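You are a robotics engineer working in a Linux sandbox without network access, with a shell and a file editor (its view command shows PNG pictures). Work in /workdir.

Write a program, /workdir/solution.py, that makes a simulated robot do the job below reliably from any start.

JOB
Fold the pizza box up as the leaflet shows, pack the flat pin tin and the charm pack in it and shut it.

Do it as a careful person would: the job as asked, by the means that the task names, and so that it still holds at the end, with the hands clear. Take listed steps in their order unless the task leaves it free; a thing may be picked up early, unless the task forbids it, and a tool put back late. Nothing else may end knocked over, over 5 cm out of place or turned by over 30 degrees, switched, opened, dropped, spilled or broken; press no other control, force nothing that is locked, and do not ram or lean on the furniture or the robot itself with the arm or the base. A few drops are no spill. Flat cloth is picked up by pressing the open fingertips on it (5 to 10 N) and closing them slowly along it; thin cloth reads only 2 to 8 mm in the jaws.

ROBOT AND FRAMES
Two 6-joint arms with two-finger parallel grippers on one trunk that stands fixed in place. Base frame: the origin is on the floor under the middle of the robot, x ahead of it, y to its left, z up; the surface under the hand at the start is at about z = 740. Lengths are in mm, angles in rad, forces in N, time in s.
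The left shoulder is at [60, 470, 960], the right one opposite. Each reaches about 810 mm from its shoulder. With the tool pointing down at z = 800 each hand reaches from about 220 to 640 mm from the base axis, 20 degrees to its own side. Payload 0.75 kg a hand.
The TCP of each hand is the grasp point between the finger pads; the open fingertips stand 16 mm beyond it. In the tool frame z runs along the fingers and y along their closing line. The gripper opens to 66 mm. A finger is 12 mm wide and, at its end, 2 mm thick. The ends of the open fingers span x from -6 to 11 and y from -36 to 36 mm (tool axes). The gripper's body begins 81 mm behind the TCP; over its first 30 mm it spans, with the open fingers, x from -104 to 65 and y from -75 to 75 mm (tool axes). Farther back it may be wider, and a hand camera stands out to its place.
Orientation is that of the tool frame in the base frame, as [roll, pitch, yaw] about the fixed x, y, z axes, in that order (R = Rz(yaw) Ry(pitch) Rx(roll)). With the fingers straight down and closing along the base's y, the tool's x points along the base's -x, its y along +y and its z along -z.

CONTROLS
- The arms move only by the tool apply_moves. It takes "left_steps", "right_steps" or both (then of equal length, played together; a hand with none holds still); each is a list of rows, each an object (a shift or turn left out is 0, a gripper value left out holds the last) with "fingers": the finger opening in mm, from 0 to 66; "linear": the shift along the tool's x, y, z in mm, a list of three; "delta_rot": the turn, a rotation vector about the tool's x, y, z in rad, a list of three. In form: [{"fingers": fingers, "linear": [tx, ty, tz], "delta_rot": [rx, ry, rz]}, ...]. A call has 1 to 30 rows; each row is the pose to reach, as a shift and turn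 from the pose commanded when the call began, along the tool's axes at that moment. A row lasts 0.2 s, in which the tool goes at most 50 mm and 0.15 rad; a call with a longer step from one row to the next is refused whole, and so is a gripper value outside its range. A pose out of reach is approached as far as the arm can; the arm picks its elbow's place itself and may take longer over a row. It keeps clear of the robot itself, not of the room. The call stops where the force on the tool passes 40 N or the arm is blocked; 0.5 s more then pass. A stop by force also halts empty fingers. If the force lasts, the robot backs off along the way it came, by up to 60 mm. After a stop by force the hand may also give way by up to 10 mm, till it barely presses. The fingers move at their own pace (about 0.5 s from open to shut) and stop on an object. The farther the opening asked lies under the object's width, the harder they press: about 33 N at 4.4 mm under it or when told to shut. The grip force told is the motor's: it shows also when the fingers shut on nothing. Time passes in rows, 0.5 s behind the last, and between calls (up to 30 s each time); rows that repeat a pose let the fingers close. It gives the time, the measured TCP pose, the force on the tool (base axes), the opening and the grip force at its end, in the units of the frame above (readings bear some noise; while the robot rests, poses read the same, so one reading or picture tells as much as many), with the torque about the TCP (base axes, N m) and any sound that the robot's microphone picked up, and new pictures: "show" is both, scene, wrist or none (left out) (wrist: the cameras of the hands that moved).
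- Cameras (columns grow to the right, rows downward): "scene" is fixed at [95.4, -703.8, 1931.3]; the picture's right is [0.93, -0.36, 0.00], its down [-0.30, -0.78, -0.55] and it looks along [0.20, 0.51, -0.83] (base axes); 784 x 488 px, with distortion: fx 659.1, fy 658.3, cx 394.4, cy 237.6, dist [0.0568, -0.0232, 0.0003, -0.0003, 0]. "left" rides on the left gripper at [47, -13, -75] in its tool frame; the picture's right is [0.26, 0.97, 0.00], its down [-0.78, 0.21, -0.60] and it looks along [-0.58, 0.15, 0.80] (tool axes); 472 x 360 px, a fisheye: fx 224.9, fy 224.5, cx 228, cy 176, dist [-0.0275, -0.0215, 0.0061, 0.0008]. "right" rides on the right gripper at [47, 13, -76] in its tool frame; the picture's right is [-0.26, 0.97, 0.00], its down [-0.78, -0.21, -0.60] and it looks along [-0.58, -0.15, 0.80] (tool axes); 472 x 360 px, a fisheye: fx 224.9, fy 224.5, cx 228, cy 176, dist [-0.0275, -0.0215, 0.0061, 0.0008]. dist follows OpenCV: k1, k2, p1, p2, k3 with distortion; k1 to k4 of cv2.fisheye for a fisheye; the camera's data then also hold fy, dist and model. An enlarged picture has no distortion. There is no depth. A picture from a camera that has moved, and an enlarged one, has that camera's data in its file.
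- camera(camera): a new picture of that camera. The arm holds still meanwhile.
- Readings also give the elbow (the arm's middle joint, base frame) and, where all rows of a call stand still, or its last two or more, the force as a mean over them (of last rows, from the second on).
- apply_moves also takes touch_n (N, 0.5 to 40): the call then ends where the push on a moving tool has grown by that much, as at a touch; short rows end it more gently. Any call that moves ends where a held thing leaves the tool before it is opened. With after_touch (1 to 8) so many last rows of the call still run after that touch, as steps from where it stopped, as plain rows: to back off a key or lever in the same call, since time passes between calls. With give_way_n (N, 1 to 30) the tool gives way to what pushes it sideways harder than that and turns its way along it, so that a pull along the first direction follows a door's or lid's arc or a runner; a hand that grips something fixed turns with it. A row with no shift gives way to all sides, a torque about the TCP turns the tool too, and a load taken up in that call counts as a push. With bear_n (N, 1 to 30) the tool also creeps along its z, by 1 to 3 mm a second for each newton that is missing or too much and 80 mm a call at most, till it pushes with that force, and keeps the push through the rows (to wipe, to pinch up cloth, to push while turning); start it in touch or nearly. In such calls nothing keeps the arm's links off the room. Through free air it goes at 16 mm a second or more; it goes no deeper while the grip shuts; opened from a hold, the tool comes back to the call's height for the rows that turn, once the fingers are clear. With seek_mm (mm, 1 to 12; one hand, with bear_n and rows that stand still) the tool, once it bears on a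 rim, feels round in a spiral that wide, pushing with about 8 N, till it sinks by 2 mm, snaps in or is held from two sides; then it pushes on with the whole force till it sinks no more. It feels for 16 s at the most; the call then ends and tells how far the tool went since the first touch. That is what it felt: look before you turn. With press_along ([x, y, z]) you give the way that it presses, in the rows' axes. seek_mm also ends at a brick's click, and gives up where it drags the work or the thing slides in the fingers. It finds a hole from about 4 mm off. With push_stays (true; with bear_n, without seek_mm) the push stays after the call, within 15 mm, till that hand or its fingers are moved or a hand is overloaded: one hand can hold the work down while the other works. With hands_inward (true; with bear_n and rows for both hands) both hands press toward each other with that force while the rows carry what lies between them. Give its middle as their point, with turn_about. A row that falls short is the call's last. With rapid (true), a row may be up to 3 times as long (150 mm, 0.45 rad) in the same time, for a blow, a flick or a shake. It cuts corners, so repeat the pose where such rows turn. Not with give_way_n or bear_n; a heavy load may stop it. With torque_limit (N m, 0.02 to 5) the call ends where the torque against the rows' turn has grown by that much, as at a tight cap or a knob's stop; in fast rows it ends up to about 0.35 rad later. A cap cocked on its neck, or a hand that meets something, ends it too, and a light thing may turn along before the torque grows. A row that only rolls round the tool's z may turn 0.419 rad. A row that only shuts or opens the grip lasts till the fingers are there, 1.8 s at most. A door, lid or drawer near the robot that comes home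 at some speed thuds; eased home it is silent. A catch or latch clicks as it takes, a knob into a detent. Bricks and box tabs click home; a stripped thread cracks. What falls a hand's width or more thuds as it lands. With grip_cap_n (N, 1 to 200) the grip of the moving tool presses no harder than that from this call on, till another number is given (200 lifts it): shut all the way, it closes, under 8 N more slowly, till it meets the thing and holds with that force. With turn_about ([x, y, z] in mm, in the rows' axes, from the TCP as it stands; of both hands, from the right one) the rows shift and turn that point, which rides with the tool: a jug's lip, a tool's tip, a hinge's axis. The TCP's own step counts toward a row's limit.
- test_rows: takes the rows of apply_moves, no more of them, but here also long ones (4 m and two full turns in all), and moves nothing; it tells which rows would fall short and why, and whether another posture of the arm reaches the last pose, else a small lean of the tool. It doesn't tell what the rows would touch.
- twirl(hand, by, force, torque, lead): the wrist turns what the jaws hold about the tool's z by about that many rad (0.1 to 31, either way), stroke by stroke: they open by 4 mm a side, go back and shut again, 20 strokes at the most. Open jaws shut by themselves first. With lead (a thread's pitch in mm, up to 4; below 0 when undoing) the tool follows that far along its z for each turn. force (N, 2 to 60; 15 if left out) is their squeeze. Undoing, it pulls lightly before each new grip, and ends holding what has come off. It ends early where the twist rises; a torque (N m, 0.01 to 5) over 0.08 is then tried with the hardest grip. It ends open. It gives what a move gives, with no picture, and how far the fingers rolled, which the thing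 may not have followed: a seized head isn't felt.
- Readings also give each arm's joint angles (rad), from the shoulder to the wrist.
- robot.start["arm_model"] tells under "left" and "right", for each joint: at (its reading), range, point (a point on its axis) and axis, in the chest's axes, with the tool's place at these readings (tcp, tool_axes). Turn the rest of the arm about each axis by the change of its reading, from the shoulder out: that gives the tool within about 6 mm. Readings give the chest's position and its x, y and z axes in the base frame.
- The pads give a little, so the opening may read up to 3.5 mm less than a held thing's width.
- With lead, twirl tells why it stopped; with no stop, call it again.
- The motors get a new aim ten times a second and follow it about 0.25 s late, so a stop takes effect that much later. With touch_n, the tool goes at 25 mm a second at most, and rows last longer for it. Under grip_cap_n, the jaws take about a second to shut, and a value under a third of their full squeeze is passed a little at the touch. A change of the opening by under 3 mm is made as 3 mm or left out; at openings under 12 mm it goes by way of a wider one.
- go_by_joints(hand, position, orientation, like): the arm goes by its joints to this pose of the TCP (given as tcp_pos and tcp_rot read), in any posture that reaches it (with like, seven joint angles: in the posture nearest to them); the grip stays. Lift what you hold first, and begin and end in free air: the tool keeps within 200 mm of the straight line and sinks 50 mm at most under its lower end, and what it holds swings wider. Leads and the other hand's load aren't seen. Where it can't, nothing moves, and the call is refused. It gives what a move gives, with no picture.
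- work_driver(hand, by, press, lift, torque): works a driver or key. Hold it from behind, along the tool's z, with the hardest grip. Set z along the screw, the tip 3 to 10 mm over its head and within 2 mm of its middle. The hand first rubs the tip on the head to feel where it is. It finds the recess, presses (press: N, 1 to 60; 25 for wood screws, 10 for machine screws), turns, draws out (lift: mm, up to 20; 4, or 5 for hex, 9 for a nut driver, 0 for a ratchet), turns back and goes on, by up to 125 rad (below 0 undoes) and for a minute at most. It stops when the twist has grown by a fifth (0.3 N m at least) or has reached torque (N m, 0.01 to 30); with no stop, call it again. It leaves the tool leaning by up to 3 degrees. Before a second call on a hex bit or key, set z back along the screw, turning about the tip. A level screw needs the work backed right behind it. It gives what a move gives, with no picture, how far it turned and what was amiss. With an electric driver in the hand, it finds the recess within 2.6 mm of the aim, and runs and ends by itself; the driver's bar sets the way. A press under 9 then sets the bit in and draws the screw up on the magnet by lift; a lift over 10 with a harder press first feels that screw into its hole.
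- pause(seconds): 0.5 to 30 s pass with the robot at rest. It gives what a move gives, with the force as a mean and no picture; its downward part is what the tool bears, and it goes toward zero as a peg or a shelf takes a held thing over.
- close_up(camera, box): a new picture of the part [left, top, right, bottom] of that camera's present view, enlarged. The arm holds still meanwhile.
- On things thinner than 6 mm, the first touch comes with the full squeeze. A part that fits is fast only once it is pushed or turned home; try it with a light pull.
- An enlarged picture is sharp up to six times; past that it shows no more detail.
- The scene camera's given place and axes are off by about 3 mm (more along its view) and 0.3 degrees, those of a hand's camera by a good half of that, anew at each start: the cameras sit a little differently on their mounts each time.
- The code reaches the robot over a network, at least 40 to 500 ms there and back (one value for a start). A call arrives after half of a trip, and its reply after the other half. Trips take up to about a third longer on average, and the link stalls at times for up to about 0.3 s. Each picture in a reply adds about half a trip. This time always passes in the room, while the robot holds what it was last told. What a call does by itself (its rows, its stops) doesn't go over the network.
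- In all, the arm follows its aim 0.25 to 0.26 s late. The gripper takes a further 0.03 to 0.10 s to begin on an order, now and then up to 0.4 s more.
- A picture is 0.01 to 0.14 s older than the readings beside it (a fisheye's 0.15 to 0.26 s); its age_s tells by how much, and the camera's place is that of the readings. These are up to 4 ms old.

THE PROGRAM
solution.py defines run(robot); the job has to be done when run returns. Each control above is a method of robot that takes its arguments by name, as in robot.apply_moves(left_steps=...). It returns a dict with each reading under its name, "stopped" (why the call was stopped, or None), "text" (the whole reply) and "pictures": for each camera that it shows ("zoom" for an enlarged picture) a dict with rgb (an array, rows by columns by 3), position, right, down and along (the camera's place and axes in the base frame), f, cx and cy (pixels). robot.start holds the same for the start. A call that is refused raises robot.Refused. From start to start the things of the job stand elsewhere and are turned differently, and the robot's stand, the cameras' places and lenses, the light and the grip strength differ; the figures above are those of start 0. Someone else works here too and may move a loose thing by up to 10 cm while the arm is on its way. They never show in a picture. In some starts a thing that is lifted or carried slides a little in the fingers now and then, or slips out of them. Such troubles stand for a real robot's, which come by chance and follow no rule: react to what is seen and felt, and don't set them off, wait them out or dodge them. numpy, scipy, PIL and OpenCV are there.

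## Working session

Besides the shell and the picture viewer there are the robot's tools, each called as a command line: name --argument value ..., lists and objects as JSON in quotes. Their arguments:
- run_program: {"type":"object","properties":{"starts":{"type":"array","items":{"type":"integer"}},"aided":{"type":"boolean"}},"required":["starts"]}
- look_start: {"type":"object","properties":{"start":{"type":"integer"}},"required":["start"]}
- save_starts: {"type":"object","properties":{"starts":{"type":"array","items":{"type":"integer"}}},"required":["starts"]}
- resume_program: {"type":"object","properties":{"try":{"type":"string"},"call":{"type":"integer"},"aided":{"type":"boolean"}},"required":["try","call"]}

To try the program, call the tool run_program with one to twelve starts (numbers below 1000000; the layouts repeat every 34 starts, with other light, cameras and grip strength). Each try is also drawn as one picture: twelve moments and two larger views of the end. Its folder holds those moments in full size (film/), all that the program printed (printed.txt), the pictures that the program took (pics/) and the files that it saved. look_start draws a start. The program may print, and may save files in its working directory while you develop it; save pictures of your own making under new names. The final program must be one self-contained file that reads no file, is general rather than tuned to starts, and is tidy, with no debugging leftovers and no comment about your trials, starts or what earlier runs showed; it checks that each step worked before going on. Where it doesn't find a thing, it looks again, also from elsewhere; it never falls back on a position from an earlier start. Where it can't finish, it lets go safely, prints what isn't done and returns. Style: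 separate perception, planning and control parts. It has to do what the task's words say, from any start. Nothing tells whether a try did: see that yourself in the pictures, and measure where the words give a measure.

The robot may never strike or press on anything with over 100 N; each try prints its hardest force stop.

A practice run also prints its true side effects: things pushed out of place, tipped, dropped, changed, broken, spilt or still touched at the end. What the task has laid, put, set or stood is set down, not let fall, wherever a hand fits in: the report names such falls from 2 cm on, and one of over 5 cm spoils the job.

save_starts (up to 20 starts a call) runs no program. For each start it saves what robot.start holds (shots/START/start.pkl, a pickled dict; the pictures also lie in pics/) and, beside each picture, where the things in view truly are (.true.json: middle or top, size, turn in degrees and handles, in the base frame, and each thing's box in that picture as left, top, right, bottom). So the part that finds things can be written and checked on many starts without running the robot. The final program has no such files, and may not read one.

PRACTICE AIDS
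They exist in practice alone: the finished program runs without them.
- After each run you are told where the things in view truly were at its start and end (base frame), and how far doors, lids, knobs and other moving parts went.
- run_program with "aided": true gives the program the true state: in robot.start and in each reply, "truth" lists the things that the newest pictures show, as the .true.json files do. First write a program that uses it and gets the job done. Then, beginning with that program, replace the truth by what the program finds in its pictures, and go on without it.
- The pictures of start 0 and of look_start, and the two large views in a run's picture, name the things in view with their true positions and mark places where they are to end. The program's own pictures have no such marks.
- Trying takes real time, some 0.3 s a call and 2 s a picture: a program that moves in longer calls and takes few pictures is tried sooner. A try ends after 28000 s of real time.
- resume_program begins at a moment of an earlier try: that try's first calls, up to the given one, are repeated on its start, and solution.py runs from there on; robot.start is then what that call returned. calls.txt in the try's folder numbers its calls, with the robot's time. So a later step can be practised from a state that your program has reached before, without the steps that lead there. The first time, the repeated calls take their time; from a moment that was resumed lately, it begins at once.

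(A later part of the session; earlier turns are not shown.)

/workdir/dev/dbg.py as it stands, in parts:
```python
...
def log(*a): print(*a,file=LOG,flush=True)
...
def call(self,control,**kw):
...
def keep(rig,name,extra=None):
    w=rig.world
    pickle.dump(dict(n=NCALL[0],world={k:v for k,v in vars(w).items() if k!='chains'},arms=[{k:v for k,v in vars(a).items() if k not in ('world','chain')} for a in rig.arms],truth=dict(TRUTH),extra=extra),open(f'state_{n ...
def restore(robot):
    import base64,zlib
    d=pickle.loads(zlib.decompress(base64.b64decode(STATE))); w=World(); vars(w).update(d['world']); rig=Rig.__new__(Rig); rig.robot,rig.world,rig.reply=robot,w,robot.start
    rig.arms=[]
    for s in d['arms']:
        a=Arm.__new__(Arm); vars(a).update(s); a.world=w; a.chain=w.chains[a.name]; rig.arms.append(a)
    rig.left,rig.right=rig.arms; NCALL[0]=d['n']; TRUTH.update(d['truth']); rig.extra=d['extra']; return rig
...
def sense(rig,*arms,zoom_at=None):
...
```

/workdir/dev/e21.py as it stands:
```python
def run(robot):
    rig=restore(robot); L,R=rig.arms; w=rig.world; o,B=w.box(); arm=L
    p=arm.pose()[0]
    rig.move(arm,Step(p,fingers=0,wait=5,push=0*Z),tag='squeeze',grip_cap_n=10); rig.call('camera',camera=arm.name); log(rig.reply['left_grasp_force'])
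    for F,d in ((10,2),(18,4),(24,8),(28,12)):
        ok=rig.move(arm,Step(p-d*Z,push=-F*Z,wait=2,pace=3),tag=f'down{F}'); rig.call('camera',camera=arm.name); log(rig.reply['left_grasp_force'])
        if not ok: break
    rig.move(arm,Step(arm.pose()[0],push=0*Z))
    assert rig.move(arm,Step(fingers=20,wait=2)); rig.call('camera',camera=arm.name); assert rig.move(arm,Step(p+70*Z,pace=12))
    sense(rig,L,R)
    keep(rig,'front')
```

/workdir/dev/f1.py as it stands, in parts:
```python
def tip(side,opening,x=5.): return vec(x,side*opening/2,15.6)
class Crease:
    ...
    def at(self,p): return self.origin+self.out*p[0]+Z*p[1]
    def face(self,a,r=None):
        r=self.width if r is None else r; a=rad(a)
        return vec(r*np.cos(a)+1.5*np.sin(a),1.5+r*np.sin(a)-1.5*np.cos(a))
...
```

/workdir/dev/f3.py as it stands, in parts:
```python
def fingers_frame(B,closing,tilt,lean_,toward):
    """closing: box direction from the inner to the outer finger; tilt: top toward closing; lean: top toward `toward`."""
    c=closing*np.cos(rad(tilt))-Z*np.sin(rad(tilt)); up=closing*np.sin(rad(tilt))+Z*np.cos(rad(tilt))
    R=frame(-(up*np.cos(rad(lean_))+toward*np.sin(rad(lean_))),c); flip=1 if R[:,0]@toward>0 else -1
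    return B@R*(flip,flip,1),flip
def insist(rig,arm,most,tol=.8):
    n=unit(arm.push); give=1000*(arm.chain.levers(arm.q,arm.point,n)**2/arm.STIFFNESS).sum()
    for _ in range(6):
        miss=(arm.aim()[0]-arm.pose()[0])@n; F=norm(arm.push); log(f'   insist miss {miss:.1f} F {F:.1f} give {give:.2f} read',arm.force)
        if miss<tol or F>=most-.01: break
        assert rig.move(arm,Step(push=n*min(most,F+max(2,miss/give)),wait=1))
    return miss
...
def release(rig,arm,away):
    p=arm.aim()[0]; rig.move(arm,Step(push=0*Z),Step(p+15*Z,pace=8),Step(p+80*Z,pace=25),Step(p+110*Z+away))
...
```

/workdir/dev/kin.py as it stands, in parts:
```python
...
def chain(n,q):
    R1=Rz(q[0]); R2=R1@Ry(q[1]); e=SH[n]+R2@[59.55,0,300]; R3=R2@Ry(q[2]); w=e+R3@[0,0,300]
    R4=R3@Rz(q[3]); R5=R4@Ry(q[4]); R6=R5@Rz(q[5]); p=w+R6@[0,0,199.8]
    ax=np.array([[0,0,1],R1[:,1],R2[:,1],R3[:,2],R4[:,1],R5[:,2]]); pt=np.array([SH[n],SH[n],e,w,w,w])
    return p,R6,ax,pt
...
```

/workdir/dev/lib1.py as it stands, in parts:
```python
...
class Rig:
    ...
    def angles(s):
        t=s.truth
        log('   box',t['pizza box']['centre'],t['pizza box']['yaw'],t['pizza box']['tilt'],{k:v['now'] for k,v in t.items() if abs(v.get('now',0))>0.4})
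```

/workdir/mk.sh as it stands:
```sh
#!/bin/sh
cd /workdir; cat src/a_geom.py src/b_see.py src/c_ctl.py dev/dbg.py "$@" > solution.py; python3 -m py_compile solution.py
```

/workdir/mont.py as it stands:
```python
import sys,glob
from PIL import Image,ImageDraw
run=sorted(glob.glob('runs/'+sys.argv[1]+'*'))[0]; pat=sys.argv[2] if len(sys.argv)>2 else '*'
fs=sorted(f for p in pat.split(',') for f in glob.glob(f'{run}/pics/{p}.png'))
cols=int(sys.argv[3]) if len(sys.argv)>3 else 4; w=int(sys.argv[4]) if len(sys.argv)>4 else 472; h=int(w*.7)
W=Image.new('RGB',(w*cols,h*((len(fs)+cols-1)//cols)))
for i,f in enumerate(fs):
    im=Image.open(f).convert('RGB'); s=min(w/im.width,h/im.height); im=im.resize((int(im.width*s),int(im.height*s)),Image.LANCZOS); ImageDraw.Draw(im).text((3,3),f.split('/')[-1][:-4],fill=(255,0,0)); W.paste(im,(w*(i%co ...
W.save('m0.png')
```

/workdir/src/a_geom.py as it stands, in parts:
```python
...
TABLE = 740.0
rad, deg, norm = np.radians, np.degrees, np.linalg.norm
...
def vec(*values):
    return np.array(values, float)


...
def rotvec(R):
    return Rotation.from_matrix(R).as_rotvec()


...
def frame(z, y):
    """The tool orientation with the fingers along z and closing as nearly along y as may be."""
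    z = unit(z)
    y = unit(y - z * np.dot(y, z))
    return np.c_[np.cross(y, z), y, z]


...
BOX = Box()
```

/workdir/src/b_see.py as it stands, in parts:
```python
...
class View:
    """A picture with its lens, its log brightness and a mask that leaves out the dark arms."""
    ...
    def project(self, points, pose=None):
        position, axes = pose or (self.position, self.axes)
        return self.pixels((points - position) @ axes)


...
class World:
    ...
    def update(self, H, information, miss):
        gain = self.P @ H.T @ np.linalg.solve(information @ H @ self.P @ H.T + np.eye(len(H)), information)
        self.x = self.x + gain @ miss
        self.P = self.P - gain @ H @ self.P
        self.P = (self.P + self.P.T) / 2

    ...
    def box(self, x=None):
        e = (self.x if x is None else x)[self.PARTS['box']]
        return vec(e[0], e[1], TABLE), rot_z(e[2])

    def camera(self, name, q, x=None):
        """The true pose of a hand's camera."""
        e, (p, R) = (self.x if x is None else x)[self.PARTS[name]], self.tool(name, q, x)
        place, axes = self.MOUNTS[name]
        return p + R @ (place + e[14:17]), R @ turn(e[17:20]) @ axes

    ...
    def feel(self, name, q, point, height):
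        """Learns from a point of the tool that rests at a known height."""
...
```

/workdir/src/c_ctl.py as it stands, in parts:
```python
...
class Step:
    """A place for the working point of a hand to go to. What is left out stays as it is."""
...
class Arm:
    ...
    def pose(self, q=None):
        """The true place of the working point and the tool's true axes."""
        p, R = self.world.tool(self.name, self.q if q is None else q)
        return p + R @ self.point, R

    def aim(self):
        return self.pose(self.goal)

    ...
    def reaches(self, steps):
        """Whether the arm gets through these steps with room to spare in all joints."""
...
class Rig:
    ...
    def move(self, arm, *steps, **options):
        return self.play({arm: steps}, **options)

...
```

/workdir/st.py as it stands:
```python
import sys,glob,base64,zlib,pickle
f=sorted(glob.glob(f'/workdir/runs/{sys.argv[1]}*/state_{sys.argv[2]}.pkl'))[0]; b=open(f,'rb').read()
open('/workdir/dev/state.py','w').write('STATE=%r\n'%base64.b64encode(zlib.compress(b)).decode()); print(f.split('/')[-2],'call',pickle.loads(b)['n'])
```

```bash
cd /workdir && cat runs/043_start22/log.txt | cut -c1-220
```

```text
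#181 l squeeze aim [-8.9 87.6 25.6] err [-0.1  0.7  3.1] rot [ 0.3  0.  -0.1] F [-7.1 13.9 -6. ] o 8.5
  #182 T box=[418.0, -95.0, 743.0] 179.0 1 inner wall=116.7 wall top=63.0 -side=88.0 -back ear=91.3 front wall=90.4 -front ear=90.0 +front ear=89.9 +side=88.0 +back ear=98.4
```

```bash
cd /workdir && sed -i "s/; log(rig.reply\['left_grasp_force'\])//; s/Step(p,fingers=0,wait=5,push=0\*Z)/Step(p-2*Z,fingers=0,wait=5,push=0*Z)/" dev/e21.py && ./mk.sh dev/state.py dev/f1.py dev/f3.py dev/f4.py dev/e21.py
```

```text
(no output)
```

resume_program --try "042_start22" --call 180 --aided true

```text
start 22: the program ran to its end; ended at 435 s after 17 calls; force stops 0; side effects: swap box is still touched; swap box right back ear is still touched; swap box left back ear is still touched; picture: runs/044_start22/film.png
truly, at the start (base frame, mm): pizza box middle [440.0, -40.0, 741.0], turned -180.0 degrees; flat pin tin middle [493.0, 300.0, 756.0], turned -125.0 degrees; pizza box inside top [440.0, -42.0, 743.0], turned -180.0 degrees; charm pack middle [574.0, 252.0, 756.0], turned -116.0 degrees; pizza box inner wall middle [440.0, 136.0, 741.0], turned to 0.0 degrees (shut 90.0, open 0.0); notions board middle [533.0, 276.0, 744.0], turned -121.0 degrees; pizza box wall top middle [440.0, 109.0, 741.0], turned to -0.0 degrees (shut 90.0, open 0.0); pizza box right side middle [324.0, -40.0, 741.0], turned to 0.0 degrees (shut 90.0, open 0.0); pizza box right back ear middle [324.0, -161.0, 741.0], turned to 0.0 degrees (shut 90.0, open 0.0); pizza box front wall middle [440.0, 81.0, 741.0], turned to -0.0 degrees (shut 90.0, open 0.0); pizza box back wall middle [440.0, -162.0, 741.0], turned to -0.0 degrees (shut 90.0, open 0.0); pizza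 box right front ear middle [324.0, 82.0, 741.0], turned to -0.0 degrees (shut 90.0, open 0.0); pizza box left front ear middle [556.0, 82.0, 741.0], turned to -0.0 degrees (shut 90.0, open 0.0); pizza box right lid wing middle [334.0, -281.0, 741.0], turned to 0.0 degrees (shut 90.0, open 0.0); pizza box lid middle [440.0, -278.0, 741.0], turned to 0.0 degrees (shut 90.0, open 0.0); pizza box left side middle [556.0, -40.0, 741.0], turned to 0.0 degrees (shut 90.0, open 0.0)
truly, at the end (base frame, mm): pizza box middle [417.0, -94.0, 741.0], turned 179.0 degrees; flat pin tin middle [493.0, 300.0, 756.0], turned -125.0 degrees; pizza box inside top [417.0, -96.0, 743.0], turned 179.0 degrees; charm pack middle [574.0, 252.0, 756.0], turned -116.0 degrees; pizza box back wall middle [415.0, -215.0, 741.0], turned to 0.0 degrees (shut 90.0, open 0.0); pizza box inner wall middle [419.0, 11.0, 797.0], turned to 68.3 degrees (shut 90.0, open 0.0); pizza box left back ear middle [482.0, -185.0, 768.0], turned to 96.9 degrees (shut 90.0, open 0.0); pizza box right back ear middle [350.0, -187.0, 768.0], turned to 88.8 degrees (shut 90.0, open 0.0); pizza box wall top middle [420.0, 33.0, 784.0], turned to 34.4 degrees (shut 90.0, open 0.0); pizza box front wall middle [420.0, 18.0, 761.0], turned to 51.8 degrees (shut 90.0, open 0.0); pizza box right front ear middle [355.0, 1.0, 768.0], turned to 87.9 degrees (shut 90.0, open 0.0); pizza box left front ear middle [483.0, -2.0, 768.0], turned to 88.5 degrees (shut 90.0, open 0.0); pizza box left side middle [511.0, -96.0, 766.0], turned to 86.3 degrees (shut 90.0, open 0.0); pizza box right side middle [324.0, -92.0, 766.0], turned to 86.4 degrees (shut 90.0, open 0.0); pizza box lid middle [413.0, -331.0, 741.0], turned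 to -0.0 degrees (shut 90.0, open 0.0); pizza box left lid wing middle [519.0, -337.0, 742.0], turned to 0.0 degrees (shut 90.0, open 0.0)
truly, parts that move: pizza box inner wall turns from 90 (shut) to 0 (open) degrees: 0 at the start, 0 to 115.9 on the way, 68.3 at the end; pizza box wall top turns from 90 (shut) to 0 (open) degrees: -0 at the start, -0 to 65 on the way, 34.4 at the end; pizza box right side turns from 90 (shut) to 0 (open) degrees: 0 at the start, 0 to 88.1 on the way, 86.4 at the end; pizza box right back ear turns from 90 (shut) to 0 (open) degrees: 0 at the start, 0 to 90.8 on the way, 88.8 at the end; pizza box front wall turns from 90 (shut) to 0 (open) degrees: -0 at the start, -0 to 90.5 on the way, 51.8 at the end; pizza box back wall turns from 90 (shut) to 0 (open) degrees: -0 at the start, -0 to -0 on the way, 0 at the end; pizza box right front ear turns from 90 (shut) to 0 (open) degrees: -0 at the start, -0 to 90 on the way, 87.9 at the end; pizza box left front ear turns from 90 (shut) to 0 (open) degrees: -0 at the start, -0 to 88.5 on the way, 88.5 at the end
```

```bash
cd /workdir && cat runs/044_start22/log.txt | cut -c1-220
```

```text
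#181 l squeeze aim [-8.9 87.6 23.6] err [0.2 1.3 1.7] rot [ 0.3 -0.1  0. ] F [-10.9  16.    3.8] o 8.5
  #182 T box=[418.0, -95.0, 741.0] 179.0 0 inner wall=115.9 wall top=63.8 -side=88.0 -back ear=90.7 front wall=90.3 -front ear=90.0 +front ear=89.8 +side=88.1 +back ear=98.0
#183 l down10 aim [-8.9 87.6 23.6] err [0.3 1.3 0.8] rot [ 0.3 -0.1  0.1] F [  7.6 -11.5  11.8] o 8.7
#185 l down18 aim [-8.9 87.6 21.6] err [0.4 1.4 0.6] rot [0.1 0.1 0.1] F [-5.1  8.2 14.9] o 8.7
#187 l down24 aim [-8.9 87.6 17.6] err [-0.7  1.6 -8.2] rot [0.3 0.4 0.1] F [ 2.6 -2.7 16.1] o 9.0
#189 l down28 aim [-8.9 87.6 13.6] err [-1.9  1.7 -9.5] rot [0.4 0.5 0.2] F [  8.2 -12.2  21.3] o 8.8
  #190 T box=[418.0, -94.0, 741.0] 179.0 0
  #193 T inner wall=112.3 wall top=61.8
  #195 T box=[417.0, -94.0, 741.0] 179.0 0 inner wall=68.3 wall top=34.4 -side=86.4 -back ear=88.8 front wall=51.8 -front ear=87.9 +side=86.3
== state front at call 197
```

```bash
cd /workdir && cat >> dev/dbg.py <<'E'
def boxzoom(rig,arm,point,w=80):
    o,B=rig.world.box(); v=View.__new__(View); v.data=dict(model='fisheye',f=224.9,fy=224.5,cx=228,cy=176,dist=[-0.0275,-0.0215,0.0061,0.0008])
    u,v=v.project(o+B@vec(*point),rig.world.camera(arm.name,arm.q)); u=np.clip(u,w/2,472-w/2); v=np.clip(v,w*.31,360-w*.31)
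    return rig.call('close_up',camera=arm.name,box=[int(u-w/2),int(v-w*.31),int(u+w/2),int(v+w*.31)])
E
cat > dev/e21.py <<'E'
def run(robot):
    rig=restore(robot); L,R=rig.arms; w=rig.world; o,B=w.box(); arm=L
    p=arm.pose()[0]
    boxzoom(rig,L,(-50,88,3),90)
    release(rig,R,0*Z)
    A=B@frame(vec(0,.5,-1),X); A=A if A[:,0]@Y<0 else A*(-1,-1,1)
    rig.move(R,Step(o+B@vec(-30,0,70),A,fingers=66),Step(o+B@vec(-45,40,15),pace=15),tag='look')
    rig.call('camera',camera='right'); boxzoom(rig,R,(-50,88,3),110)
    rig.move(arm,Step(p-4*Z,fingers=0,wait=5,push=-8*Z),tag='squeeze',grip_cap_n=10); boxzoom(rig,L,(-50,88,3),90); boxzoom(rig,R,(-50,88,3),110); boxzoom(rig,L,(-80,92,50),130)
E
./mk.sh dev/state.py dev/f1.py dev/f3.py dev/f4.py dev/e21.py
```

```text
(no output)
```

resume_program --try "042_start22" --call 180 --aided true

```text
start 22: the program ran to its end; ended at 426 s after 9 calls; force stops 0; side effects: swap box front is still touched; swap box inner is still touched; picture: runs/045_start22/film.png
truly, at the start (base frame, mm): pizza box middle [440.0, -40.0, 741.0], turned -180.0 degrees; flat pin tin middle [493.0, 300.0, 756.0], turned -125.0 degrees; pizza box inside top [440.0, -42.0, 743.0], turned -180.0 degrees; charm pack middle [574.0, 252.0, 756.0], turned -116.0 degrees; pizza box inner wall middle [440.0, 136.0, 741.0], turned to 0.0 degrees (shut 90.0, open 0.0); notions board middle [533.0, 276.0, 744.0], turned -121.0 degrees; pizza box wall top middle [440.0, 109.0, 741.0], turned to -0.0 degrees (shut 90.0, open 0.0); pizza box right side middle [324.0, -40.0, 741.0], turned to 0.0 degrees (shut 90.0, open 0.0); pizza box right back ear middle [324.0, -161.0, 741.0], turned to 0.0 degrees (shut 90.0,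 open 0.0); pizza box front wall middle [440.0, 81.0, 741.0], turned to -0.0 degrees (shut 90.0, open 0.0); pizza box back wall middle [440.0, -162.0, 741.0], turned to -0.0 degrees (shut 90.0, open 0.0); pizza box right front ear middle [324.0, 82.0, 741.0], turned to -0.0 degrees (shut 90.0, open 0.0); pizza box left front ear middle [556.0, 82.0, 741.0], turned to -0.0 degrees (shut 90.0, open 0.0); pizza box right lid wing middle [334.0, -281.0, 741.0], turned to 0.0 degrees (shut 90.0, open 0.0); pizza box lid middle [440.0, -278.0, 741.0], turned to 0.0 degrees (shut 90.0, open 0.0); pizza box left side middle [556.0, -40.0, 741.0], turned to 0.0 degrees (shut 90.0, open 0.0)
truly, at the end (base frame, mm): pizza box middle [418.0, -96.0, 742.0], turned 179.0 degrees; flat pin tin middle [493.0, 300.0, 756.0], turned -125.0 degrees; pizza box inside top [418.0, -98.0, 743.0], turned 179.0 degrees; charm pack middle [574.0, 252.0, 756.0], turned -116.0 degrees; pizza box inner wall middle [420.0, -6.0, 770.0], turned to 119.7 degrees (shut 90.0, open 0.0); pizza box wall top middle [420.0, -3.0, 792.0], turned to 59.7 degrees (shut 90.0, open 0.0); pizza box front wall middle [420.0, 0.0, 766.0], turned to 90.5 degrees (shut 90.0, open 0.0); pizza box right front ear middle [357.0, -2.0, 767.0], turned to 90.0 degrees (shut 90.0, open 0.0); pizza box right side middle [326.0, -94.0, 766.0], turned to 87.9 degrees (shut 90.0, open 0.0); pizza box left side middle [511.0, -98.0, 766.0], turned to 87.9 degrees (shut 90.0, open 0.0); pizza box left back ear middle [481.0, -191.0, 767.0], turned to 89.8 degrees (shut 90.0, open 0.0); pizza box back wall middle [416.0, -217.0, 742.0], turned to -0.1 degrees (shut 90.0, open 0.0); pizza box lid middle [413.0, -333.0, 742.0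], turned to 0.0 degrees (shut 90.0, open 0.0); pizza box right lid wing middle [307.0, -334.0, 742.0], turned to 0.0 degrees (shut 90.0, open 0.0); pizza box left lid wing middle [519.0, -339.0, 742.0], turned to 0.0 degrees (shut 90.0, open 0.0); notions board middle [533.0, 276.0, 744.0], turned -121.0 degrees
truly, parts that move: pizza box inner wall turns from 90 (shut) to 0 (open) degrees: 0 at the start, 0 to 119.9 on the way, 119.7 at the end; pizza box wall top turns from 90 (shut) to 0 (open) degrees: -0 at the start, -0 to 64.1 on the way, 59.7 at the end; pizza box right side turns from 90 (shut) to 0 (open) degrees: 0 at the start, 0 to 88 on the way, 87.9 at the end; pizza box right back ear turns from 90 (shut) to 0 (open) degrees: 0 at the start, 0 to 90.5 on the way, 88.4 at the end; pizza box front wall turns from 90 (shut) to 0 (open) degrees: -0 at the start, -0 to 90.5 on the way, 90.5 at the end; pizza box back wall turns from 90 (shut) to 0 (open) degrees: -0 at the start, -0.1 to -0 on the way, -0.1 at the end; pizza box right front ear turns from 90 (shut) to 0 (open) degrees: -0 at the start, -0 to 90 on the way, 90 at the end; pizza box left front ear turns from 90 (shut) to 0 (open) degrees: -0 at the start, -0 to -0 on the way, -0 at the end
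```

```bash
cd /workdir && cat runs/045_start22/log.txt | cut -c1-220; python3 mont.py 045 '*zoom*,*right*' 3 600
```

```text
  #181 T box=[418.0, -95.0, 741.0] 179.0 0 inner wall=109.8 wall top=64.1 -side=87.9 -back ear=90.5 front wall=89.7 -front ear=89.8 +front ear=89.8 +side=87.9 +back ear=97.9
  !#182 stopped in row 10 (left hand): the held thing left the tool; the comma | stopped in row 10 (left hand): the held thing left the tool; the commanded pose is now the measured one None
  !#183  | of reach, approached as far as the arm can: row 4 (row 4: the arm would meet the other arm; short by 4.0 mm and 0.0 rad) None
#183 r look aim [-27.9   8.5  71.6] err [0. 0. 0.] rot [0. 0. 0.] F [-8.7 -9.6  2.6] o 65.7
  #184 T box=[419.0, -96.0, 742.0] 179.0 0 inner wall=119.5 wall top=58.8 -back ear=88.4 +back ear=89.8
  #185 T box=[418.0, -95.0, 742.0] 179.0 0 inner wall=116.8
#186 l squeeze aim [-8.9 87.6 21.6] err [0.  0.  2.2] rot [ 0.2 -0.3  0.2] F [-1.5  1.4  1.1] o 8.4
  #187 T box=[418.0, -96.0, 742.0] 179.0 0 inner wall=119.8
```

View /workdir/m0.png

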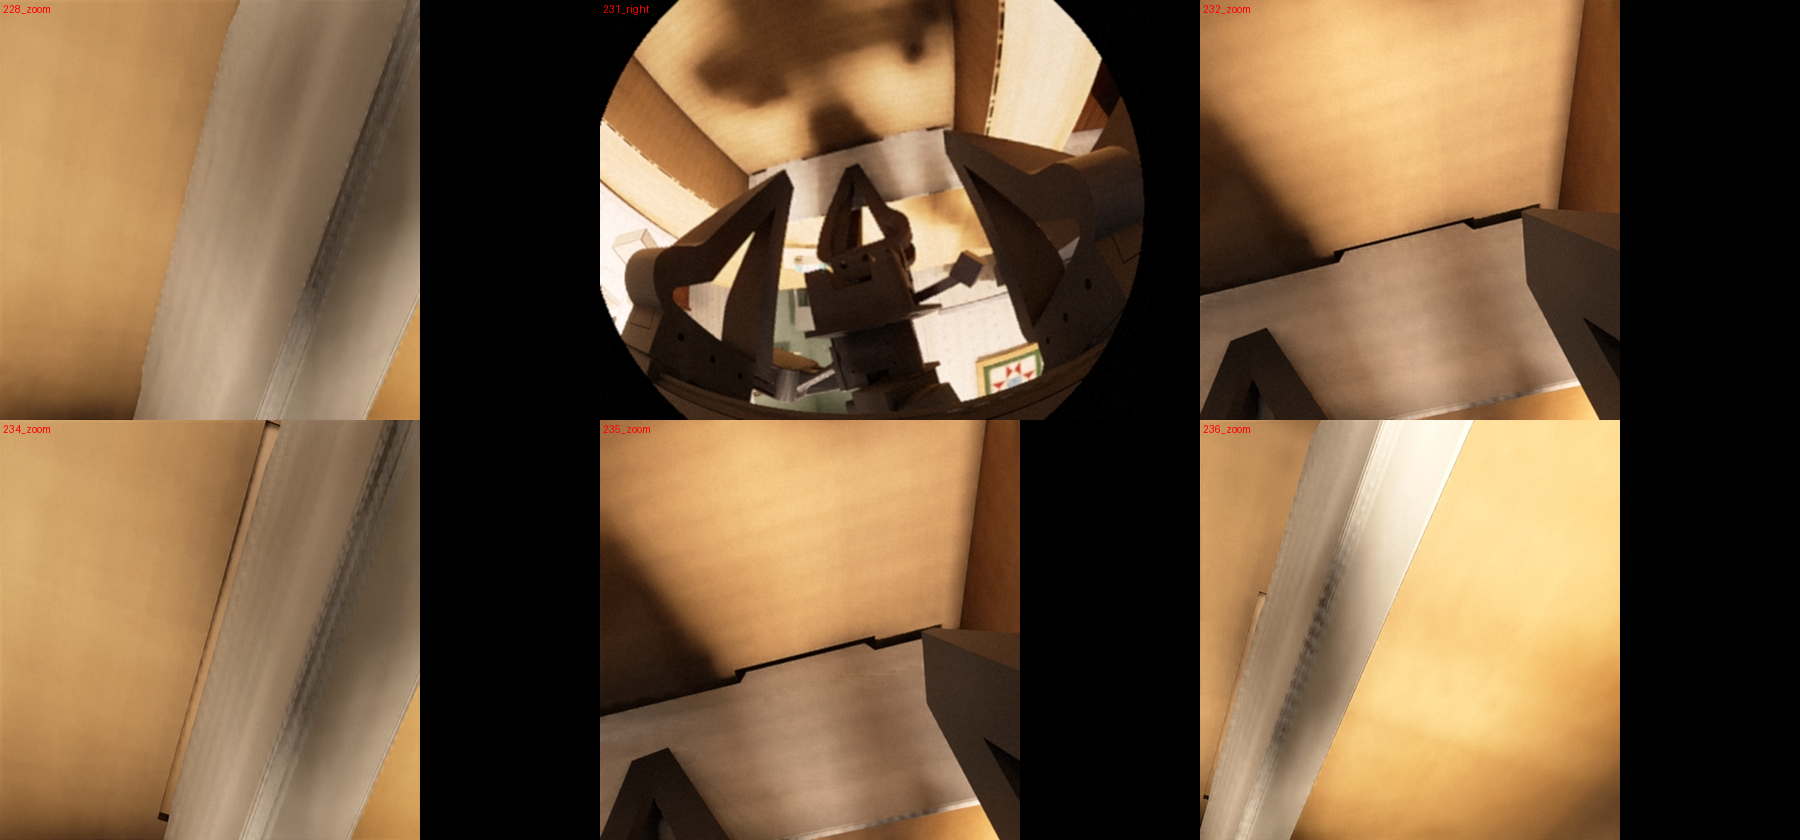

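```bash
cd /workdir && cat > dev/e21.py <<'E'
def run(robot):
    rig=restore(robot); L,R=rig.arms; w=rig.world; o,B=w.box(); arm=L
    p=arm.pose()[0]
    rig.move(arm,Step(p-2*Z,fingers=0,wait=5,push=-4*Z),tag='squeeze',grip_cap_n=19); log(rig.reply['left_grasp_force']); rig.call('camera',camera=arm.name)
    for F,d in ((18,2),(24,3),(28,5),(32,7),(35,9)):
        ok=rig.move(arm,Step(p-d*Z,push=-F*Z,wait=2,pace=3),tag=f'down{F}'); rig.call('camera',camera=arm.name)
        if not ok: break
    rig.move(arm,Step(arm.pose()[0]-2*Z,push=0*Z))
    assert rig.move(arm,Step(fingers=20,wait=2)); rig.call('camera',camera=arm.name); assert rig.move(arm,Step(p+70*Z,pace=12))
    sense(rig,L,R)
    keep(rig,'front')
E
./mk.sh dev/state.py dev/f1.py dev/f3.py dev/f4.py dev/e21.py
```

```text
(no output)
```

resume_program --try "042_start22" --call 180 --aided true

```text
start 22: the program ran to its end; ended at 437 s after 19 calls; force stops 0; side effects: swap box is still touched; swap box right back ear is still touched; swap box left back ear is still touched; picture: runs/046_start22/film.png
truly, at the start (base frame, mm): pizza box middle [440.0, -40.0, 741.0], turned -180.0 degrees; flat pin tin middle [493.0, 300.0, 756.0], turned -125.0 degrees; pizza box inside top [440.0, -42.0, 743.0], turned -180.0 degrees; charm pack middle [574.0, 252.0, 756.0], turned -116.0 degrees; pizza box inner wall middle [440.0, 136.0, 741.0], turned to 0.0 degrees (shut 90.0, open 0.0); notions board middle [533.0, 276.0, 744.0], turned -121.0 degrees; pizza box wall top middle [440.0, 109.0, 741.0], turned to -0.0 degrees (shut 90.0, open 0.0); pizza box right side middle [324.0, -40.0, 741.0], turned to 0.0 degrees (shut 90.0, open 0.0); pizza box right back ear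 middle [324.0, -161.0, 741.0], turned to 0.0 degrees (shut 90.0, open 0.0); pizza box front wall middle [440.0, 81.0, 741.0], turned to -0.0 degrees (shut 90.0, open 0.0); pizza box back wall middle [440.0, -162.0, 741.0], turned to -0.0 degrees (shut 90.0, open 0.0); pizza box right front ear middle [324.0, 82.0, 741.0], turned to -0.0 degrees (shut 90.0, open 0.0); pizza box left front ear middle [556.0, 82.0, 741.0], turned to -0.0 degrees (shut 90.0, open 0.0); pizza box right lid wing middle [334.0, -281.0, 741.0], turned to 0.0 degrees (shut 90.0, open 0.0); pizza box lid middle [440.0, -278.0, 741.0], turned to 0.0 degrees (shut 90.0, open 0.0); pizza box left side middle [556.0, -40.0, 741.0], turned to 0.0 degrees (shut 90.0, open 0.0)
truly, at the end (base frame, mm): pizza box middle [418.0, -94.0, 741.0], turned 179.0 degrees; flat pin tin middle [493.0, 300.0, 756.0], turned -125.0 degrees; pizza box inside top [418.0, -96.0, 743.0], turned 179.0 degrees; charm pack middle [574.0, 252.0, 756.0], turned -116.0 degrees; pizza box back wall middle [415.0, -216.0, 741.0], turned to 0.0 degrees (shut 90.0, open 0.0); pizza box inner wall middle [420.0, 10.0, 796.0], turned to 68.3 degrees (shut 90.0, open 0.0); pizza box left back ear middle [482.0, -186.0, 768.0], turned to 96.9 degrees (shut 90.0, open 0.0); pizza box right back ear middle [350.0, -187.0, 768.0], turned to 88.8 degrees (shut 90.0, open 0.0); pizza box wall top middle [420.0, 32.0, 784.0], turned to 36.5 degrees (shut 90.0, open 0.0); pizza box front wall middle [420.0, 17.0, 761.0], turned to 52.0 degrees (shut 90.0, open 0.0); pizza box right front ear middle [356.0, 1.0, 768.0], turned to 87.9 degrees (shut 90.0, open 0.0); pizza box left front ear middle [483.0, -2.0, 768.0], turned to 88.5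 degrees (shut 90.0, open 0.0); pizza box left side middle [511.0, -96.0, 766.0], turned to 86.3 degrees (shut 90.0, open 0.0); pizza box right side middle [325.0, -93.0, 766.0], turned to 86.4 degrees (shut 90.0, open 0.0); pizza box lid middle [413.0, -332.0, 742.0], turned to -0.0 degrees (shut 90.0, open 0.0); pizza box left lid wing middle [519.0, -337.0, 742.0], turned to 0.0 degrees (shut 90.0, open 0.0)
truly, parts that move: pizza box inner wall turns from 90 (shut) to 0 (open) degrees: 0 at the start, 0 to 115.4 on the way, 68.3 at the end; pizza box wall top turns from 90 (shut) to 0 (open) degrees: -0 at the start, -0 to 67.8 on the way, 36.5 at the end; pizza box right side turns from 90 (shut) to 0 (open) degrees: 0 at the start, 0 to 88.2 on the way, 86.4 at the end; pizza box right back ear turns from 90 (shut) to 0 (open) degrees: 0 at the start, 0 to 90.9 on the way, 88.8 at the end; pizza box front wall turns from 90 (shut) to 0 (open) degrees: -0 at the start, -0 to 90.5 on the way, 52 at the end; pizza box back wall turns from 90 (shut) to 0 (open) degrees: -0 at the start, -0 to -0 on the way, 0 at the end; pizza box right front ear turns from 90 (shut) to 0 (open) degrees: -0 at the start, -0 to 90 on the way, 87.9 at the end; pizza box left front ear turns from 90 (shut) to 0 (open) degrees: -0 at the start, -0 to 88.5 on the way, 88.5 at the end
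```

```bash
cd /workdir && cat runs/046_start22/log.txt | cut -c1-220
```

```text
#181 l squeeze aim [-8.9 87.6 23.6] err [0.3 1.1 1.9] rot [0.4 0.1 0. ] F [-14.7  21.8   5.2] o 8.4
15.2
  #182 T box=[418.0, -95.0, 741.0] 179.0 0 inner wall=115.3 wall top=64.4 -side=88.1 -back ear=90.7 front wall=90.4 -front ear=89.9 +front ear=89.8 +side=88.1 +back ear=98.1
#183 l down18 aim [-8.9 87.6 23.6] err [0.3 1.2 2. ] rot [0.3 0.1 0. ] F [-0.2  0.3 16.4] o 8.4
#185 l down24 aim [-8.9 87.6 22.6] err [0.5 1.2 0.7] rot [ 0.1 -0.  -0.1] F [ 4.7 -6.8 23.8] o 8.5
#187 l down28 aim [-8.9 87.6 20.6] err [ 0.8  1.  -1.4] rot [-0. -0.  0.] F [ 0.8  0.3 25.2] o 8.8
#189 l down32 aim [-8.9 87.6 18.6] err [ 0.3  1.6 -6.2] rot [-0.1 -0.  -0. ] F [ 5.4 -7.  25.9] o 8.7
#191 l down35 aim [-8.9 87.6 16.6] err [-0.3  1.5 -9. ] rot [0.  0.1 0.4] F [ 1.6 -0.7 27.9] o 8.8
  #192 T inner wall=112.9 wall top=67.0
  #195 T inner wall=109.4 wall top=62.6
  #197 T box=[418.0, -94.0, 741.0] 179.0 0 inner wall=68.3 wall top=36.5 -side=86.4 -back ear=88.8 front wall=52.0 -front ear=87.9 +side=86.3
== state front at call 199
```

```bash
cd /workdir && cat > dev/e21.py <<'E'
def probe(rig,arm,steps):
    keepv={k:v for k,v in vars(arm).items()}; rows=arm.rows(steps); vars(arm).update(keepv)
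    rows=rows[-1:] if len(rows)>30 else rows
    r=rig.robot.test_rows(**{arm.name+'_steps':[dict(linear=((p-arm.command[0])@arm.command[1]).tolist(),fingers=float(f),delta_rot=rotvec(arm.command[1].T@R).tolist()) for p,R,f in rows]}); NCALL[0]+=1
    return r['text']
def run(robot):
    rig=restore(robot); L,R=rig.arms; w=rig.world; o,B=w.box(); arm=L
    p=arm.pose()[0]
    rig.move(arm,Step(p-2*Z,fingers=0,wait=5,push=-6*Z),tag='squeeze',grip_cap_n=10); log(rig.reply['left_grasp_force'])
    q=R.aim()[0]; rig.move(R,Step(push=0*Z),Step(q+15*Z,pace=8),Step(q+100*Z,pace=25),tag='rel')
    for t in (35,45,55,62):
        A,flip=fingers_frame(B,-X,t,8,-Y); at=o+B@vec(-76,90,54); pt=tip(0,0,5)
        come=[Step(at+B@vec(-40,-120,50),A,point=pt,fingers=0),Step(at+B@vec(-20,0,30)),Step(at+8*Z,pace=15)]
        txt=probe(rig,R,come+[Step(at-5*Z)]); log(t,R.reaches(come),txt[:300])
        if 'other arm' not in txt and R.reaches(come): break
    assert rig.move(R,*come,tag='come'); rig.call('camera',camera='right'); keep(rig,'come')
    rig.move(R,Step(at,pace=3),tag='touch')
    for F in (10,17,24,30):
        ok=rig.move(R,Step(at-1*Z,push=-F*Z,wait=2),tag=f'F{F}'); log(rig.reply.get('sound')); rig.call('camera',camera='right')
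        if not ok: break
    rig.move(R,Step(push=0*Z),Step(at+B@vec(-20,0,30),pace=10),Step(at+B@vec(-40,-120,50))); rig.call('camera',camera='right')
    assert rig.move(arm,Step(fingers=20,wait=2,push=0*Z)); rig.call('camera',camera=arm.name); assert rig.move(arm,Step(p+70*Z,pace=12))
    sense(rig,L,R)
    keep(rig,'front')
E
./mk.sh dev/state.py dev/f1.py dev/f3.py dev/f4.py dev/e21.py
```

```text
(no output)
```

resume_program --try "042_start22" --call 180 --aided true

```text
start 22: the program ran to its end; ended at 446 s after 23 calls; force stops 0; side effects: none; picture: runs/047_start22/film.png
truly, at the start (base frame, mm): pizza box middle [440.0, -40.0, 741.0], turned -180.0 degrees; flat pin tin middle [493.0, 300.0, 756.0], turned -125.0 degrees; pizza box inside top [440.0, -42.0, 743.0], turned -180.0 degrees; charm pack middle [574.0, 252.0, 756.0], turned -116.0 degrees; pizza box inner wall middle [440.0, 136.0, 741.0], turned to 0.0 degrees (shut 90.0, open 0.0); notions board middle [533.0, 276.0, 744.0], turned -121.0 degrees; pizza box wall top middle [440.0, 109.0, 741.0], turned to -0.0 degrees (shut 90.0, open 0.0); pizza box right side middle [324.0, -40.0, 741.0], turned to 0.0 degrees (shut 90.0, open 0.0); pizza box right back ear middle [324.0, -161.0, 741.0], turned to 0.0 degrees (shut 90.0, open 0.0); pizza box front wall middle [440.0, 81.0, 741.0], turned to -0.0 degrees (shut 90.0, open 0.0); pizza box back wall middle [440.0, -162.0, 741.0], turned to -0.0 degrees (shut 90.0, open 0.0); pizza box right front ear middle [324.0, 82.0, 741.0], turned to -0.0 degrees (shut 90.0, open 0.0); pizza box left front ear middle [556.0, 82.0, 741.0], turned to -0.0 degrees (shut 90.0, open 0.0); pizza box right lid wing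 middle [334.0, -281.0, 741.0], turned to 0.0 degrees (shut 90.0, open 0.0); pizza box lid middle [440.0, -278.0, 741.0], turned to 0.0 degrees (shut 90.0, open 0.0); pizza box left side middle [556.0, -40.0, 741.0], turned to 0.0 degrees (shut 90.0, open 0.0)
truly, at the end (base frame, mm): pizza box middle [418.0, -95.0, 742.0], turned 178.0 degrees; flat pin tin middle [493.0, 300.0, 756.0], turned -125.0 degrees; pizza box inside top [418.0, -96.0, 743.0], turned 178.0 degrees; charm pack middle [574.0, 252.0, 756.0], turned -116.0 degrees; pizza box wall top middle [420.0, -1.0, 791.0], turned to 79.0 degrees (shut 90.0, open 0.0); pizza box inner wall middle [420.0, -5.0, 768.0], turned to 100.0 degrees (shut 90.0, open 0.0); pizza box front wall middle [420.0, 2.0, 766.0], turned to 89.5 degrees (shut 90.0, open 0.0); pizza box right side middle [326.0, -92.0, 766.0], turned to 88.8 degrees (shut 90.0, open 0.0); pizza box right front ear middle [358.0, 1.0, 767.0], turned to 89.6 degrees (shut 90.0, open 0.0); pizza box right back ear middle [350.0, -187.0, 767.0], turned to 88.5 degrees (shut 90.0, open 0.0); pizza box left side middle [510.0, -97.0, 766.0], turned to 88.8 degrees (shut 90.0, open 0.0); pizza box back wall middle [414.0, -216.0, 742.0], turned to -0.2 degrees (shut 90.0, open 0.0); pizza box left back ear middle [479.0, -190.0, 767.0], turned to 90.0 degrees (shut 90.0, open 0.0); pizza box right lid wing middle [304.0, -332.0, 742.0], turned to 0.0 degrees (shut 90.0, open 0.0); pizza box lid middle [411.0, -332.0, 741.0], turned to 0.1 degrees (shut 90.0, open 0.0); notions board middle [533.0, 276.0, 744.0], turned -121.0 degrees
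truly, parts that move: pizza box inner wall turns from 90 (shut) to 0 (open) degrees: 0 at the start, 0 to 115.6 on the way, 100 at the end; pizza box wall top turns from 90 (shut) to 0 (open) degrees: -0 at the start, -0 to 80.3 on the way, 79 at the end; pizza box right side turns from 90 (shut) to 0 (open) degrees: 0 at the start, 0 to 88.8 on the way, 88.8 at the end; pizza box right back ear turns from 90 (shut) to 0 (open) degrees: 0 at the start, 0 to 90.7 on the way, 88.5 at the end; pizza box front wall turns from 90 (shut) to 0 (open) degrees: -0 at the start, -0 to 90.3 on the way, 89.5 at the end; pizza box back wall turns from 90 (shut) to 0 (open) degrees: -0 at the start, -1 to -0 on the way, -0.2 at the end; pizza box right front ear turns from 90 (shut) to 0 (open) degrees: -0 at the start, -0 to 90 on the way, 89.6 at the end; pizza box left front ear turns from 90 (shut) to 0 (open) degrees: -0 at the start, -0 to -0 on the way, -0 at the end
```

```bash
cd /workdir && cat runs/047_start22/log.txt | cut -c1-320
```

```text
#181 l squeeze aim [-8.9 87.6 23.6] err [0.2 1.3 1.6] rot [ 0.2 -0.   0. ] F [-13.9  20.3   6.6] o 8.7
9.0
#182 r rel aim [  0.2 -75.  103.4] err [-0.4  1.2  0.1] rot [ 0.1 -0.1 -0.2] F [-2.4 -1.2 -7.1] o 43.6
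35 True right hand would fall short: row 12 (row 12: the arm would meet the other arm; short by 6.0 mm and 0.0 rad; another posture of the arm reaches the last pose)
45 True every row is in reach
#185 r come aim [-76.  90.  62.] err [ 0.5 -0.3 -0.3] rot [ 0.1 -0.2 -0.2] F [ -5.4 -11.4   4.2] o 0.0
  #186 T box=[418.0, -95.0, 742.0] 179.0 0 inner wall=115.6 wall top=64.1 -side=88.1 -back ear=88.5 front wall=90.3 -front ear=89.8 +front ear=89.8 +side=88.1 +back ear=90.0
== state come at call 186
#187 r touch aim [-76.  90.  54.] err [1.2 0.6 1.9] rot [ 0.2 -0.2 -0.2] F [ -5.6 -14.9   6.1] o 0.0
#188 r F10 aim [-76.  90.  53.] err [1.7 1.3 2.7] rot [ 0.7 -0.1 -0.5] F [-1.8 -2.2 10.1] o 0.0
None
#190 r F17 aim [-76.  90.  53.] err [1.9 1.7 2.4] rot [ 0.6 -0.1 -0.3] F [-3.2 -5.6 17.7] o 0.0
None
#192 r F24 aim [-76.  90.  53.] err [2.1 2.  2. ] rot [ 0.8  0.1 -0.3] F [-1.7 -3.3 24.4] o 0.0
None
  #193 T box=[418.0, -95.0, 742.0] 178.0 1 inner wall=111.8 wall top=68.1
#194 r F30 aim [-76.  90.  53.] err [2.3 2.3 1.2] rot [ 1.   0.2 -0.4] F [ -5.6 -15.5  31.3] o 0.0
None
  #195 T box=[418.0, -95.0, 743.0] 178.0 1 inner wall=100.5 wall top=79.9
  !#196  | heard: click, click None
  #197 T box=[418.0, -95.0, 742.0] 178.0 0
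== state front at call 203
```

```bash
cd /workdir && cat > dev/f5.py <<'E'
def hold_top(rig,arm,N=30,lean_=15):
    o,B=rig.world.box(); R,flip=fingers_frame(B,X,0,lean_,Y); p=o+B@vec(0,90,53)
    return rig.move(arm,Step(p+40*Z,R,point=vec(10,0,15.6),fingers=60),Step(p+8*Z,pace=10),Step(p,pace=3),Step(push=-N*Z,wait=2),tag='hold top')
def bite(rig,arm,name,along,top=62,A=14):
    w=rig.world; o,B=w.box(); cr=Crease(w,name,along); out=BOX.out[name]; W=cr.width
    toward=np.cross(out,Z); toward=toward*np.sign((B@toward)@(arm.chain.shoulder-cr.origin))
    for t,lean_ in ((8,8),(8,16),(4,24),(4,32),(0,40)):
        def step(p,**k):
            R,flip=fingers_frame(B,out,t,lean_,toward); return Step(cr.at(p),R,point=tip(flip,40,10),fingers=40,**k)
        down=[step((W+3,70)),step((W+3,10),pace=15),step((W+3,2),pace=4),step((W+3,.3),pace=4),Step(push=-3*Z)]
        grab=[step((W,.3),push=-6*cr.out),step((W-1,1),push=-A*cr.out+2*Z,wait=2)]
        arc=[]
        for a in rad(np.arange(4,top+1,4)):
            c,s=np.cos(a),np.sin(a); arc.append(step(((W-1.3)*c,1+(W-1.3)*s),pace=3,push=-A*(cr.out*c+Z*s)+3.5*(Z*c-cr.out*s)))
        away=[Step(arc[-1].at+25*cr.out+10*Z,pace=6,push=0*Z),Step(arc[-1].at+40*cr.out+20*Z)]
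        if arm.reaches(down+grab+arc+away): break
    log('-- bite',name,t,lean_)
    assert rig.move(arm,*down,tag='down'); w.feel(arm.name,arm.q,arm.point,TABLE+.3)
    assert rig.move(arm,*grab,tag='bite') and rig.move(arm,*arc,tag='arc'); rig.call('camera',camera=arm.name)
    assert rig.move(arm,*away)
def sweep2(rig,arm,name,along,target):
    w=rig.world; o,B=w.box(); cr=Crease(w,name,along); a0=deg(w.angles[name]); out=BOX.out[name]
    toward=np.cross(out,Z); toward=toward*np.sign((B@toward)@(arm.chain.shoulder-cr.origin))
    for t0,lean_ in ((20,15),(10,20),(5,25),(0,25),(0,30),(0,35),(0,40),(0,45)):
        def step(a,off=(0,0),F=1,**k):
            t=np.interp(a,(45,90),(t0,0)); R,flip=fingers_frame(B,out,t,lean_,toward); E=cr.face(a)
            p=E-min(12,E[1]-1.5)*vec(np.sin(rad(t)),np.cos(rad(t))) if a<90-t else cr.face(a,cr.width-np.interp(a,(100,135),(12,7)))
            b=rad(max(a,80)); push=(Z*np.cos(b)-cr.out*np.sin(b))*F*np.interp(a,(20,60,90,135,165),(8,6,8,11,16))
            return Step(cr.at(p+off),R,point=tip(flip,66,10),fingers=66,push=push,**k)
        come=[step(a0,(10,60),0),step(a0,(8,6),0,pace=15),step(a0,(4,0),0,pace=5)]
        go=[step(a,pace=7) for a in np.linspace(a0,target,int((target-a0)/7)+2)]; go[-1].wait=2
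        back=[step(a,F=0,pace=10) for a in np.linspace(target,84,int((target-84)/10)+2)]+[step(84,(8,45),0,pace=20)]
        if arm.reaches(come+go+back): break
    log('-- sweep',name,'tilt',t0,'lean',lean_)
    assert rig.move(arm,*come,tag='by') and rig.move(arm,*go,tag='go'); insist(rig,arm,28); rig.call('camera',camera=arm.name)
    assert rig.move(arm,*back)
E
cat > dev/e22.py <<'E'
def run(robot):
    rig=restore(robot); L,R=rig.arms; w=rig.world; o,B=w.box()
    rig.move(R,Step(o+B@vec(-60,-330,150),fingers_frame(B,-Y,8,8,-X)[0],fingers=40))
    hold_top(rig,L,34); rig.call('camera',camera='left'); sense(rig,R)
    rig.move(L,Step(push=-28*Z-5*B@Y))
    bite(rig,R,'flap',0); sense(rig,R)
    sweep2(rig,R,'flap',0,170); sense(rig,R)
    release(rig,L,vec(-40,120,30)); sense(rig,L,R)
    keep(rig,'flap')
E
python3 st.py 047 front; ./mk.sh dev/state.py dev/f1.py dev/f3.py dev/f5.py dev/e22.py
```

```text
047_start22 call 203
```

resume_program --try "047_start22" --call 203 --aided true

```text
start 22: the program ran to its end; ended at 497 s after 25 calls; force stops 0; side effects: none; picture: runs/048_start22/film.png
truly, at the start (base frame, mm): pizza box middle [440.0, -40.0, 741.0], turned -180.0 degrees; flat pin tin middle [493.0, 300.0, 756.0], turned -125.0 degrees; pizza box inside top [440.0, -42.0, 743.0], turned -180.0 degrees; charm pack middle [574.0, 252.0, 756.0], turned -116.0 degrees; pizza box inner wall middle [440.0, 136.0, 741.0], turned to 0.0 degrees (shut 90.0, open 0.0); notions board middle [533.0, 276.0, 744.0], turned -121.0 degrees; pizza box wall top middle [440.0, 109.0, 741.0], turned to -0.0 degrees (shut 90.0, open 0.0); pizza box right side middle [324.0, -40.0, 741.0], turned to 0.0 degrees (shut 90.0, open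 0.0); pizza box right back ear middle [324.0, -161.0, 741.0], turned to 0.0 degrees (shut 90.0, open 0.0); pizza box front wall middle [440.0, 81.0, 741.0], turned to -0.0 degrees (shut 90.0, open 0.0); pizza box back wall middle [440.0, -162.0, 741.0], turned to -0.0 degrees (shut 90.0, open 0.0); pizza box right front ear middle [324.0, 82.0, 741.0], turned to -0.0 degrees (shut 90.0, open 0.0); pizza box left front ear middle [556.0, 82.0, 741.0], turned to -0.0 degrees (shut 90.0, open 0.0); pizza box right lid wing middle [334.0, -281.0, 741.0], turned to 0.0 degrees (shut 90.0, open 0.0); pizza box lid middle [440.0, -278.0, 741.0], turned to 0.0 degrees (shut 90.0, open 0.0); pizza box left side middle [556.0, -40.0, 741.0], turned to 0.0 degrees (shut 90.0, open 0.0)
truly, at the end (base frame, mm): pizza box middle [418.0, -55.0, 742.0], turned 178.0 degrees; flat pin tin middle [493.0, 300.0, 756.0], turned -125.0 degrees; pizza box inside top [418.0, -56.0, 743.0], turned 178.0 degrees; charm pack middle [574.0, 252.0, 756.0], turned -116.0 degrees; pizza box lid flap middle [408.0, -403.0, 742.0], turned to -0.0 degrees (shut 90.0, open 0.0); pizza box lid middle [411.0, -292.0, 742.0], turned to 0.0 degrees (shut 90.0, open 0.0); pizza box left lid wing middle [517.0, -298.0, 742.0], turned to 0.0 degrees (shut 90.0, open 0.0); pizza box right lid wing middle [305.0, -292.0, 742.0], turned to 0.0 degrees (shut 90.0, open 0.0); pizza box wall top middle [420.0, 39.0, 790.0], turned to 91.2 degrees (shut 90.0, open 0.0); pizza box front wall middle [420.0, 42.0, 766.0], turned to 89.4 degrees (shut 90.0, open 0.0); pizza box back wall middle [415.0, -176.0, 741.0], turned to -0.0 degrees (shut 90.0, open 0.0); pizza box left back ear middle [479.0, -150.0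, 766.0], turned to 89.7 degrees (shut 90.0, open 0.0); pizza box right back ear middle [351.0, -147.0, 766.0], turned to 88.2 degrees (shut 90.0, open 0.0); pizza box right side middle [326.0, -52.0, 766.0], turned to 89.5 degrees (shut 90.0, open 0.0); pizza box left side middle [509.0, -57.0, 766.0], turned to 89.5 degrees (shut 90.0, open 0.0); notions board middle [533.0, 276.0, 744.0], turned -121.0 degrees
truly, parts that move: pizza box inner wall turns from 90 (shut) to 0 (open) degrees: 0 at the start, 0 to 115.6 on the way, 88 at the end; pizza box wall top turns from 90 (shut) to 0 (open) degrees: -0 at the start, -0 to 91.2 on the way, 91.2 at the end; pizza box right side turns from 90 (shut) to 0 (open) degrees: 0 at the start, 0 to 89.5 on the way, 89.5 at the end; pizza box right back ear turns from 90 (shut) to 0 (open) degrees: 0 at the start, 0 to 90.7 on the way, 88.2 at the end; pizza box front wall turns from 90 (shut) to 0 (open) degrees: -0 at the start, -0 to 90.6 on the way, 89.4 at the end; pizza box back wall turns from 90 (shut) to 0 (open) degrees: -0 at the start, -1 to -0 on the way, -0 at the end; pizza box right front ear turns from 90 (shut) to 0 (open) degrees: -0 at the start, -0 to 90 on the way, 89.6 at the end; pizza box left front ear turns from 90 (shut) to 0 (open) degrees: -0 at the start, -0 to 90.6 on the way, 89.6 at the end
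```

```bash
cd /workdir && cat runs/048_start22/log.txt | cut -c1-220; tail -3 runs/047_start22/calls.txt | cut -c1-200
```

```text
#206 l hold top aim [-0. 90. 53.] err [ 0.5  0.8 -2.2] rot [-0.2 -0.1 -0. ] F [ 1.4 -2.3 31.7] o 59.8
  #207 T box=[417.0, -94.0, 742.0] 178.0 0 inner wall=90.4 wall top=89.8 -side=89.2 -back ear=88.5 front wall=89.8 -front ear=89.6 +front ear=89.8 +side=89.2 +back ear=90.0
-- bite flap 8 8
#211 r down aim [  -0.  -372.2    0.3] err [-0.2 -0.2 -0.2] rot [-0.1 -0.1 -0.1] F [ 2.6 -0.7 15.6] o 39.9
#212 r bite aim [  -0.  -368.2    1. ] err [-0.7  0.8 -0.2] rot [ 0.3 -0.  -0.8] F [  1.4 -11.7   0.9] o 42.4
#213 r arc aim [  -0.  -348.3   35. ] err [-8.1  7.  -9.1] rot [ 0.6  1.8 -0.2] F [-2.7 -0.8 -9.5] o 40.0
  #214 T box=[417.0, -67.0, 742.0] 179.0 0 inner wall=88.0
  #216 T box=[417.0, -66.0, 742.0] 179.0 0
-- sweep flap tilt 20 lean 15
#218 r by aim [  -0.  -373.7    1.4] err [-0.6 -1.1  0.1] rot [-0.1  0.  -0.2] F [-1.3 -3.8 11.6] o 66.0
#220 r go aim [  -0.  -296.     8.8] err [-4.5  1.5 -5.5] rot [ 0.3  0.7 -0.5] F [-7.5 -4.   4.7] o 66.0
   insist miss -5.7 F 16.0 give 0.52 read [-7.5 -4.   4.7]
  #221 T box=[418.0, -55.0, 742.0] 178.0 0
== state flap at call 228
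201 445.0 s camera
202 445.5 s camera
203 446.0 s camera
```

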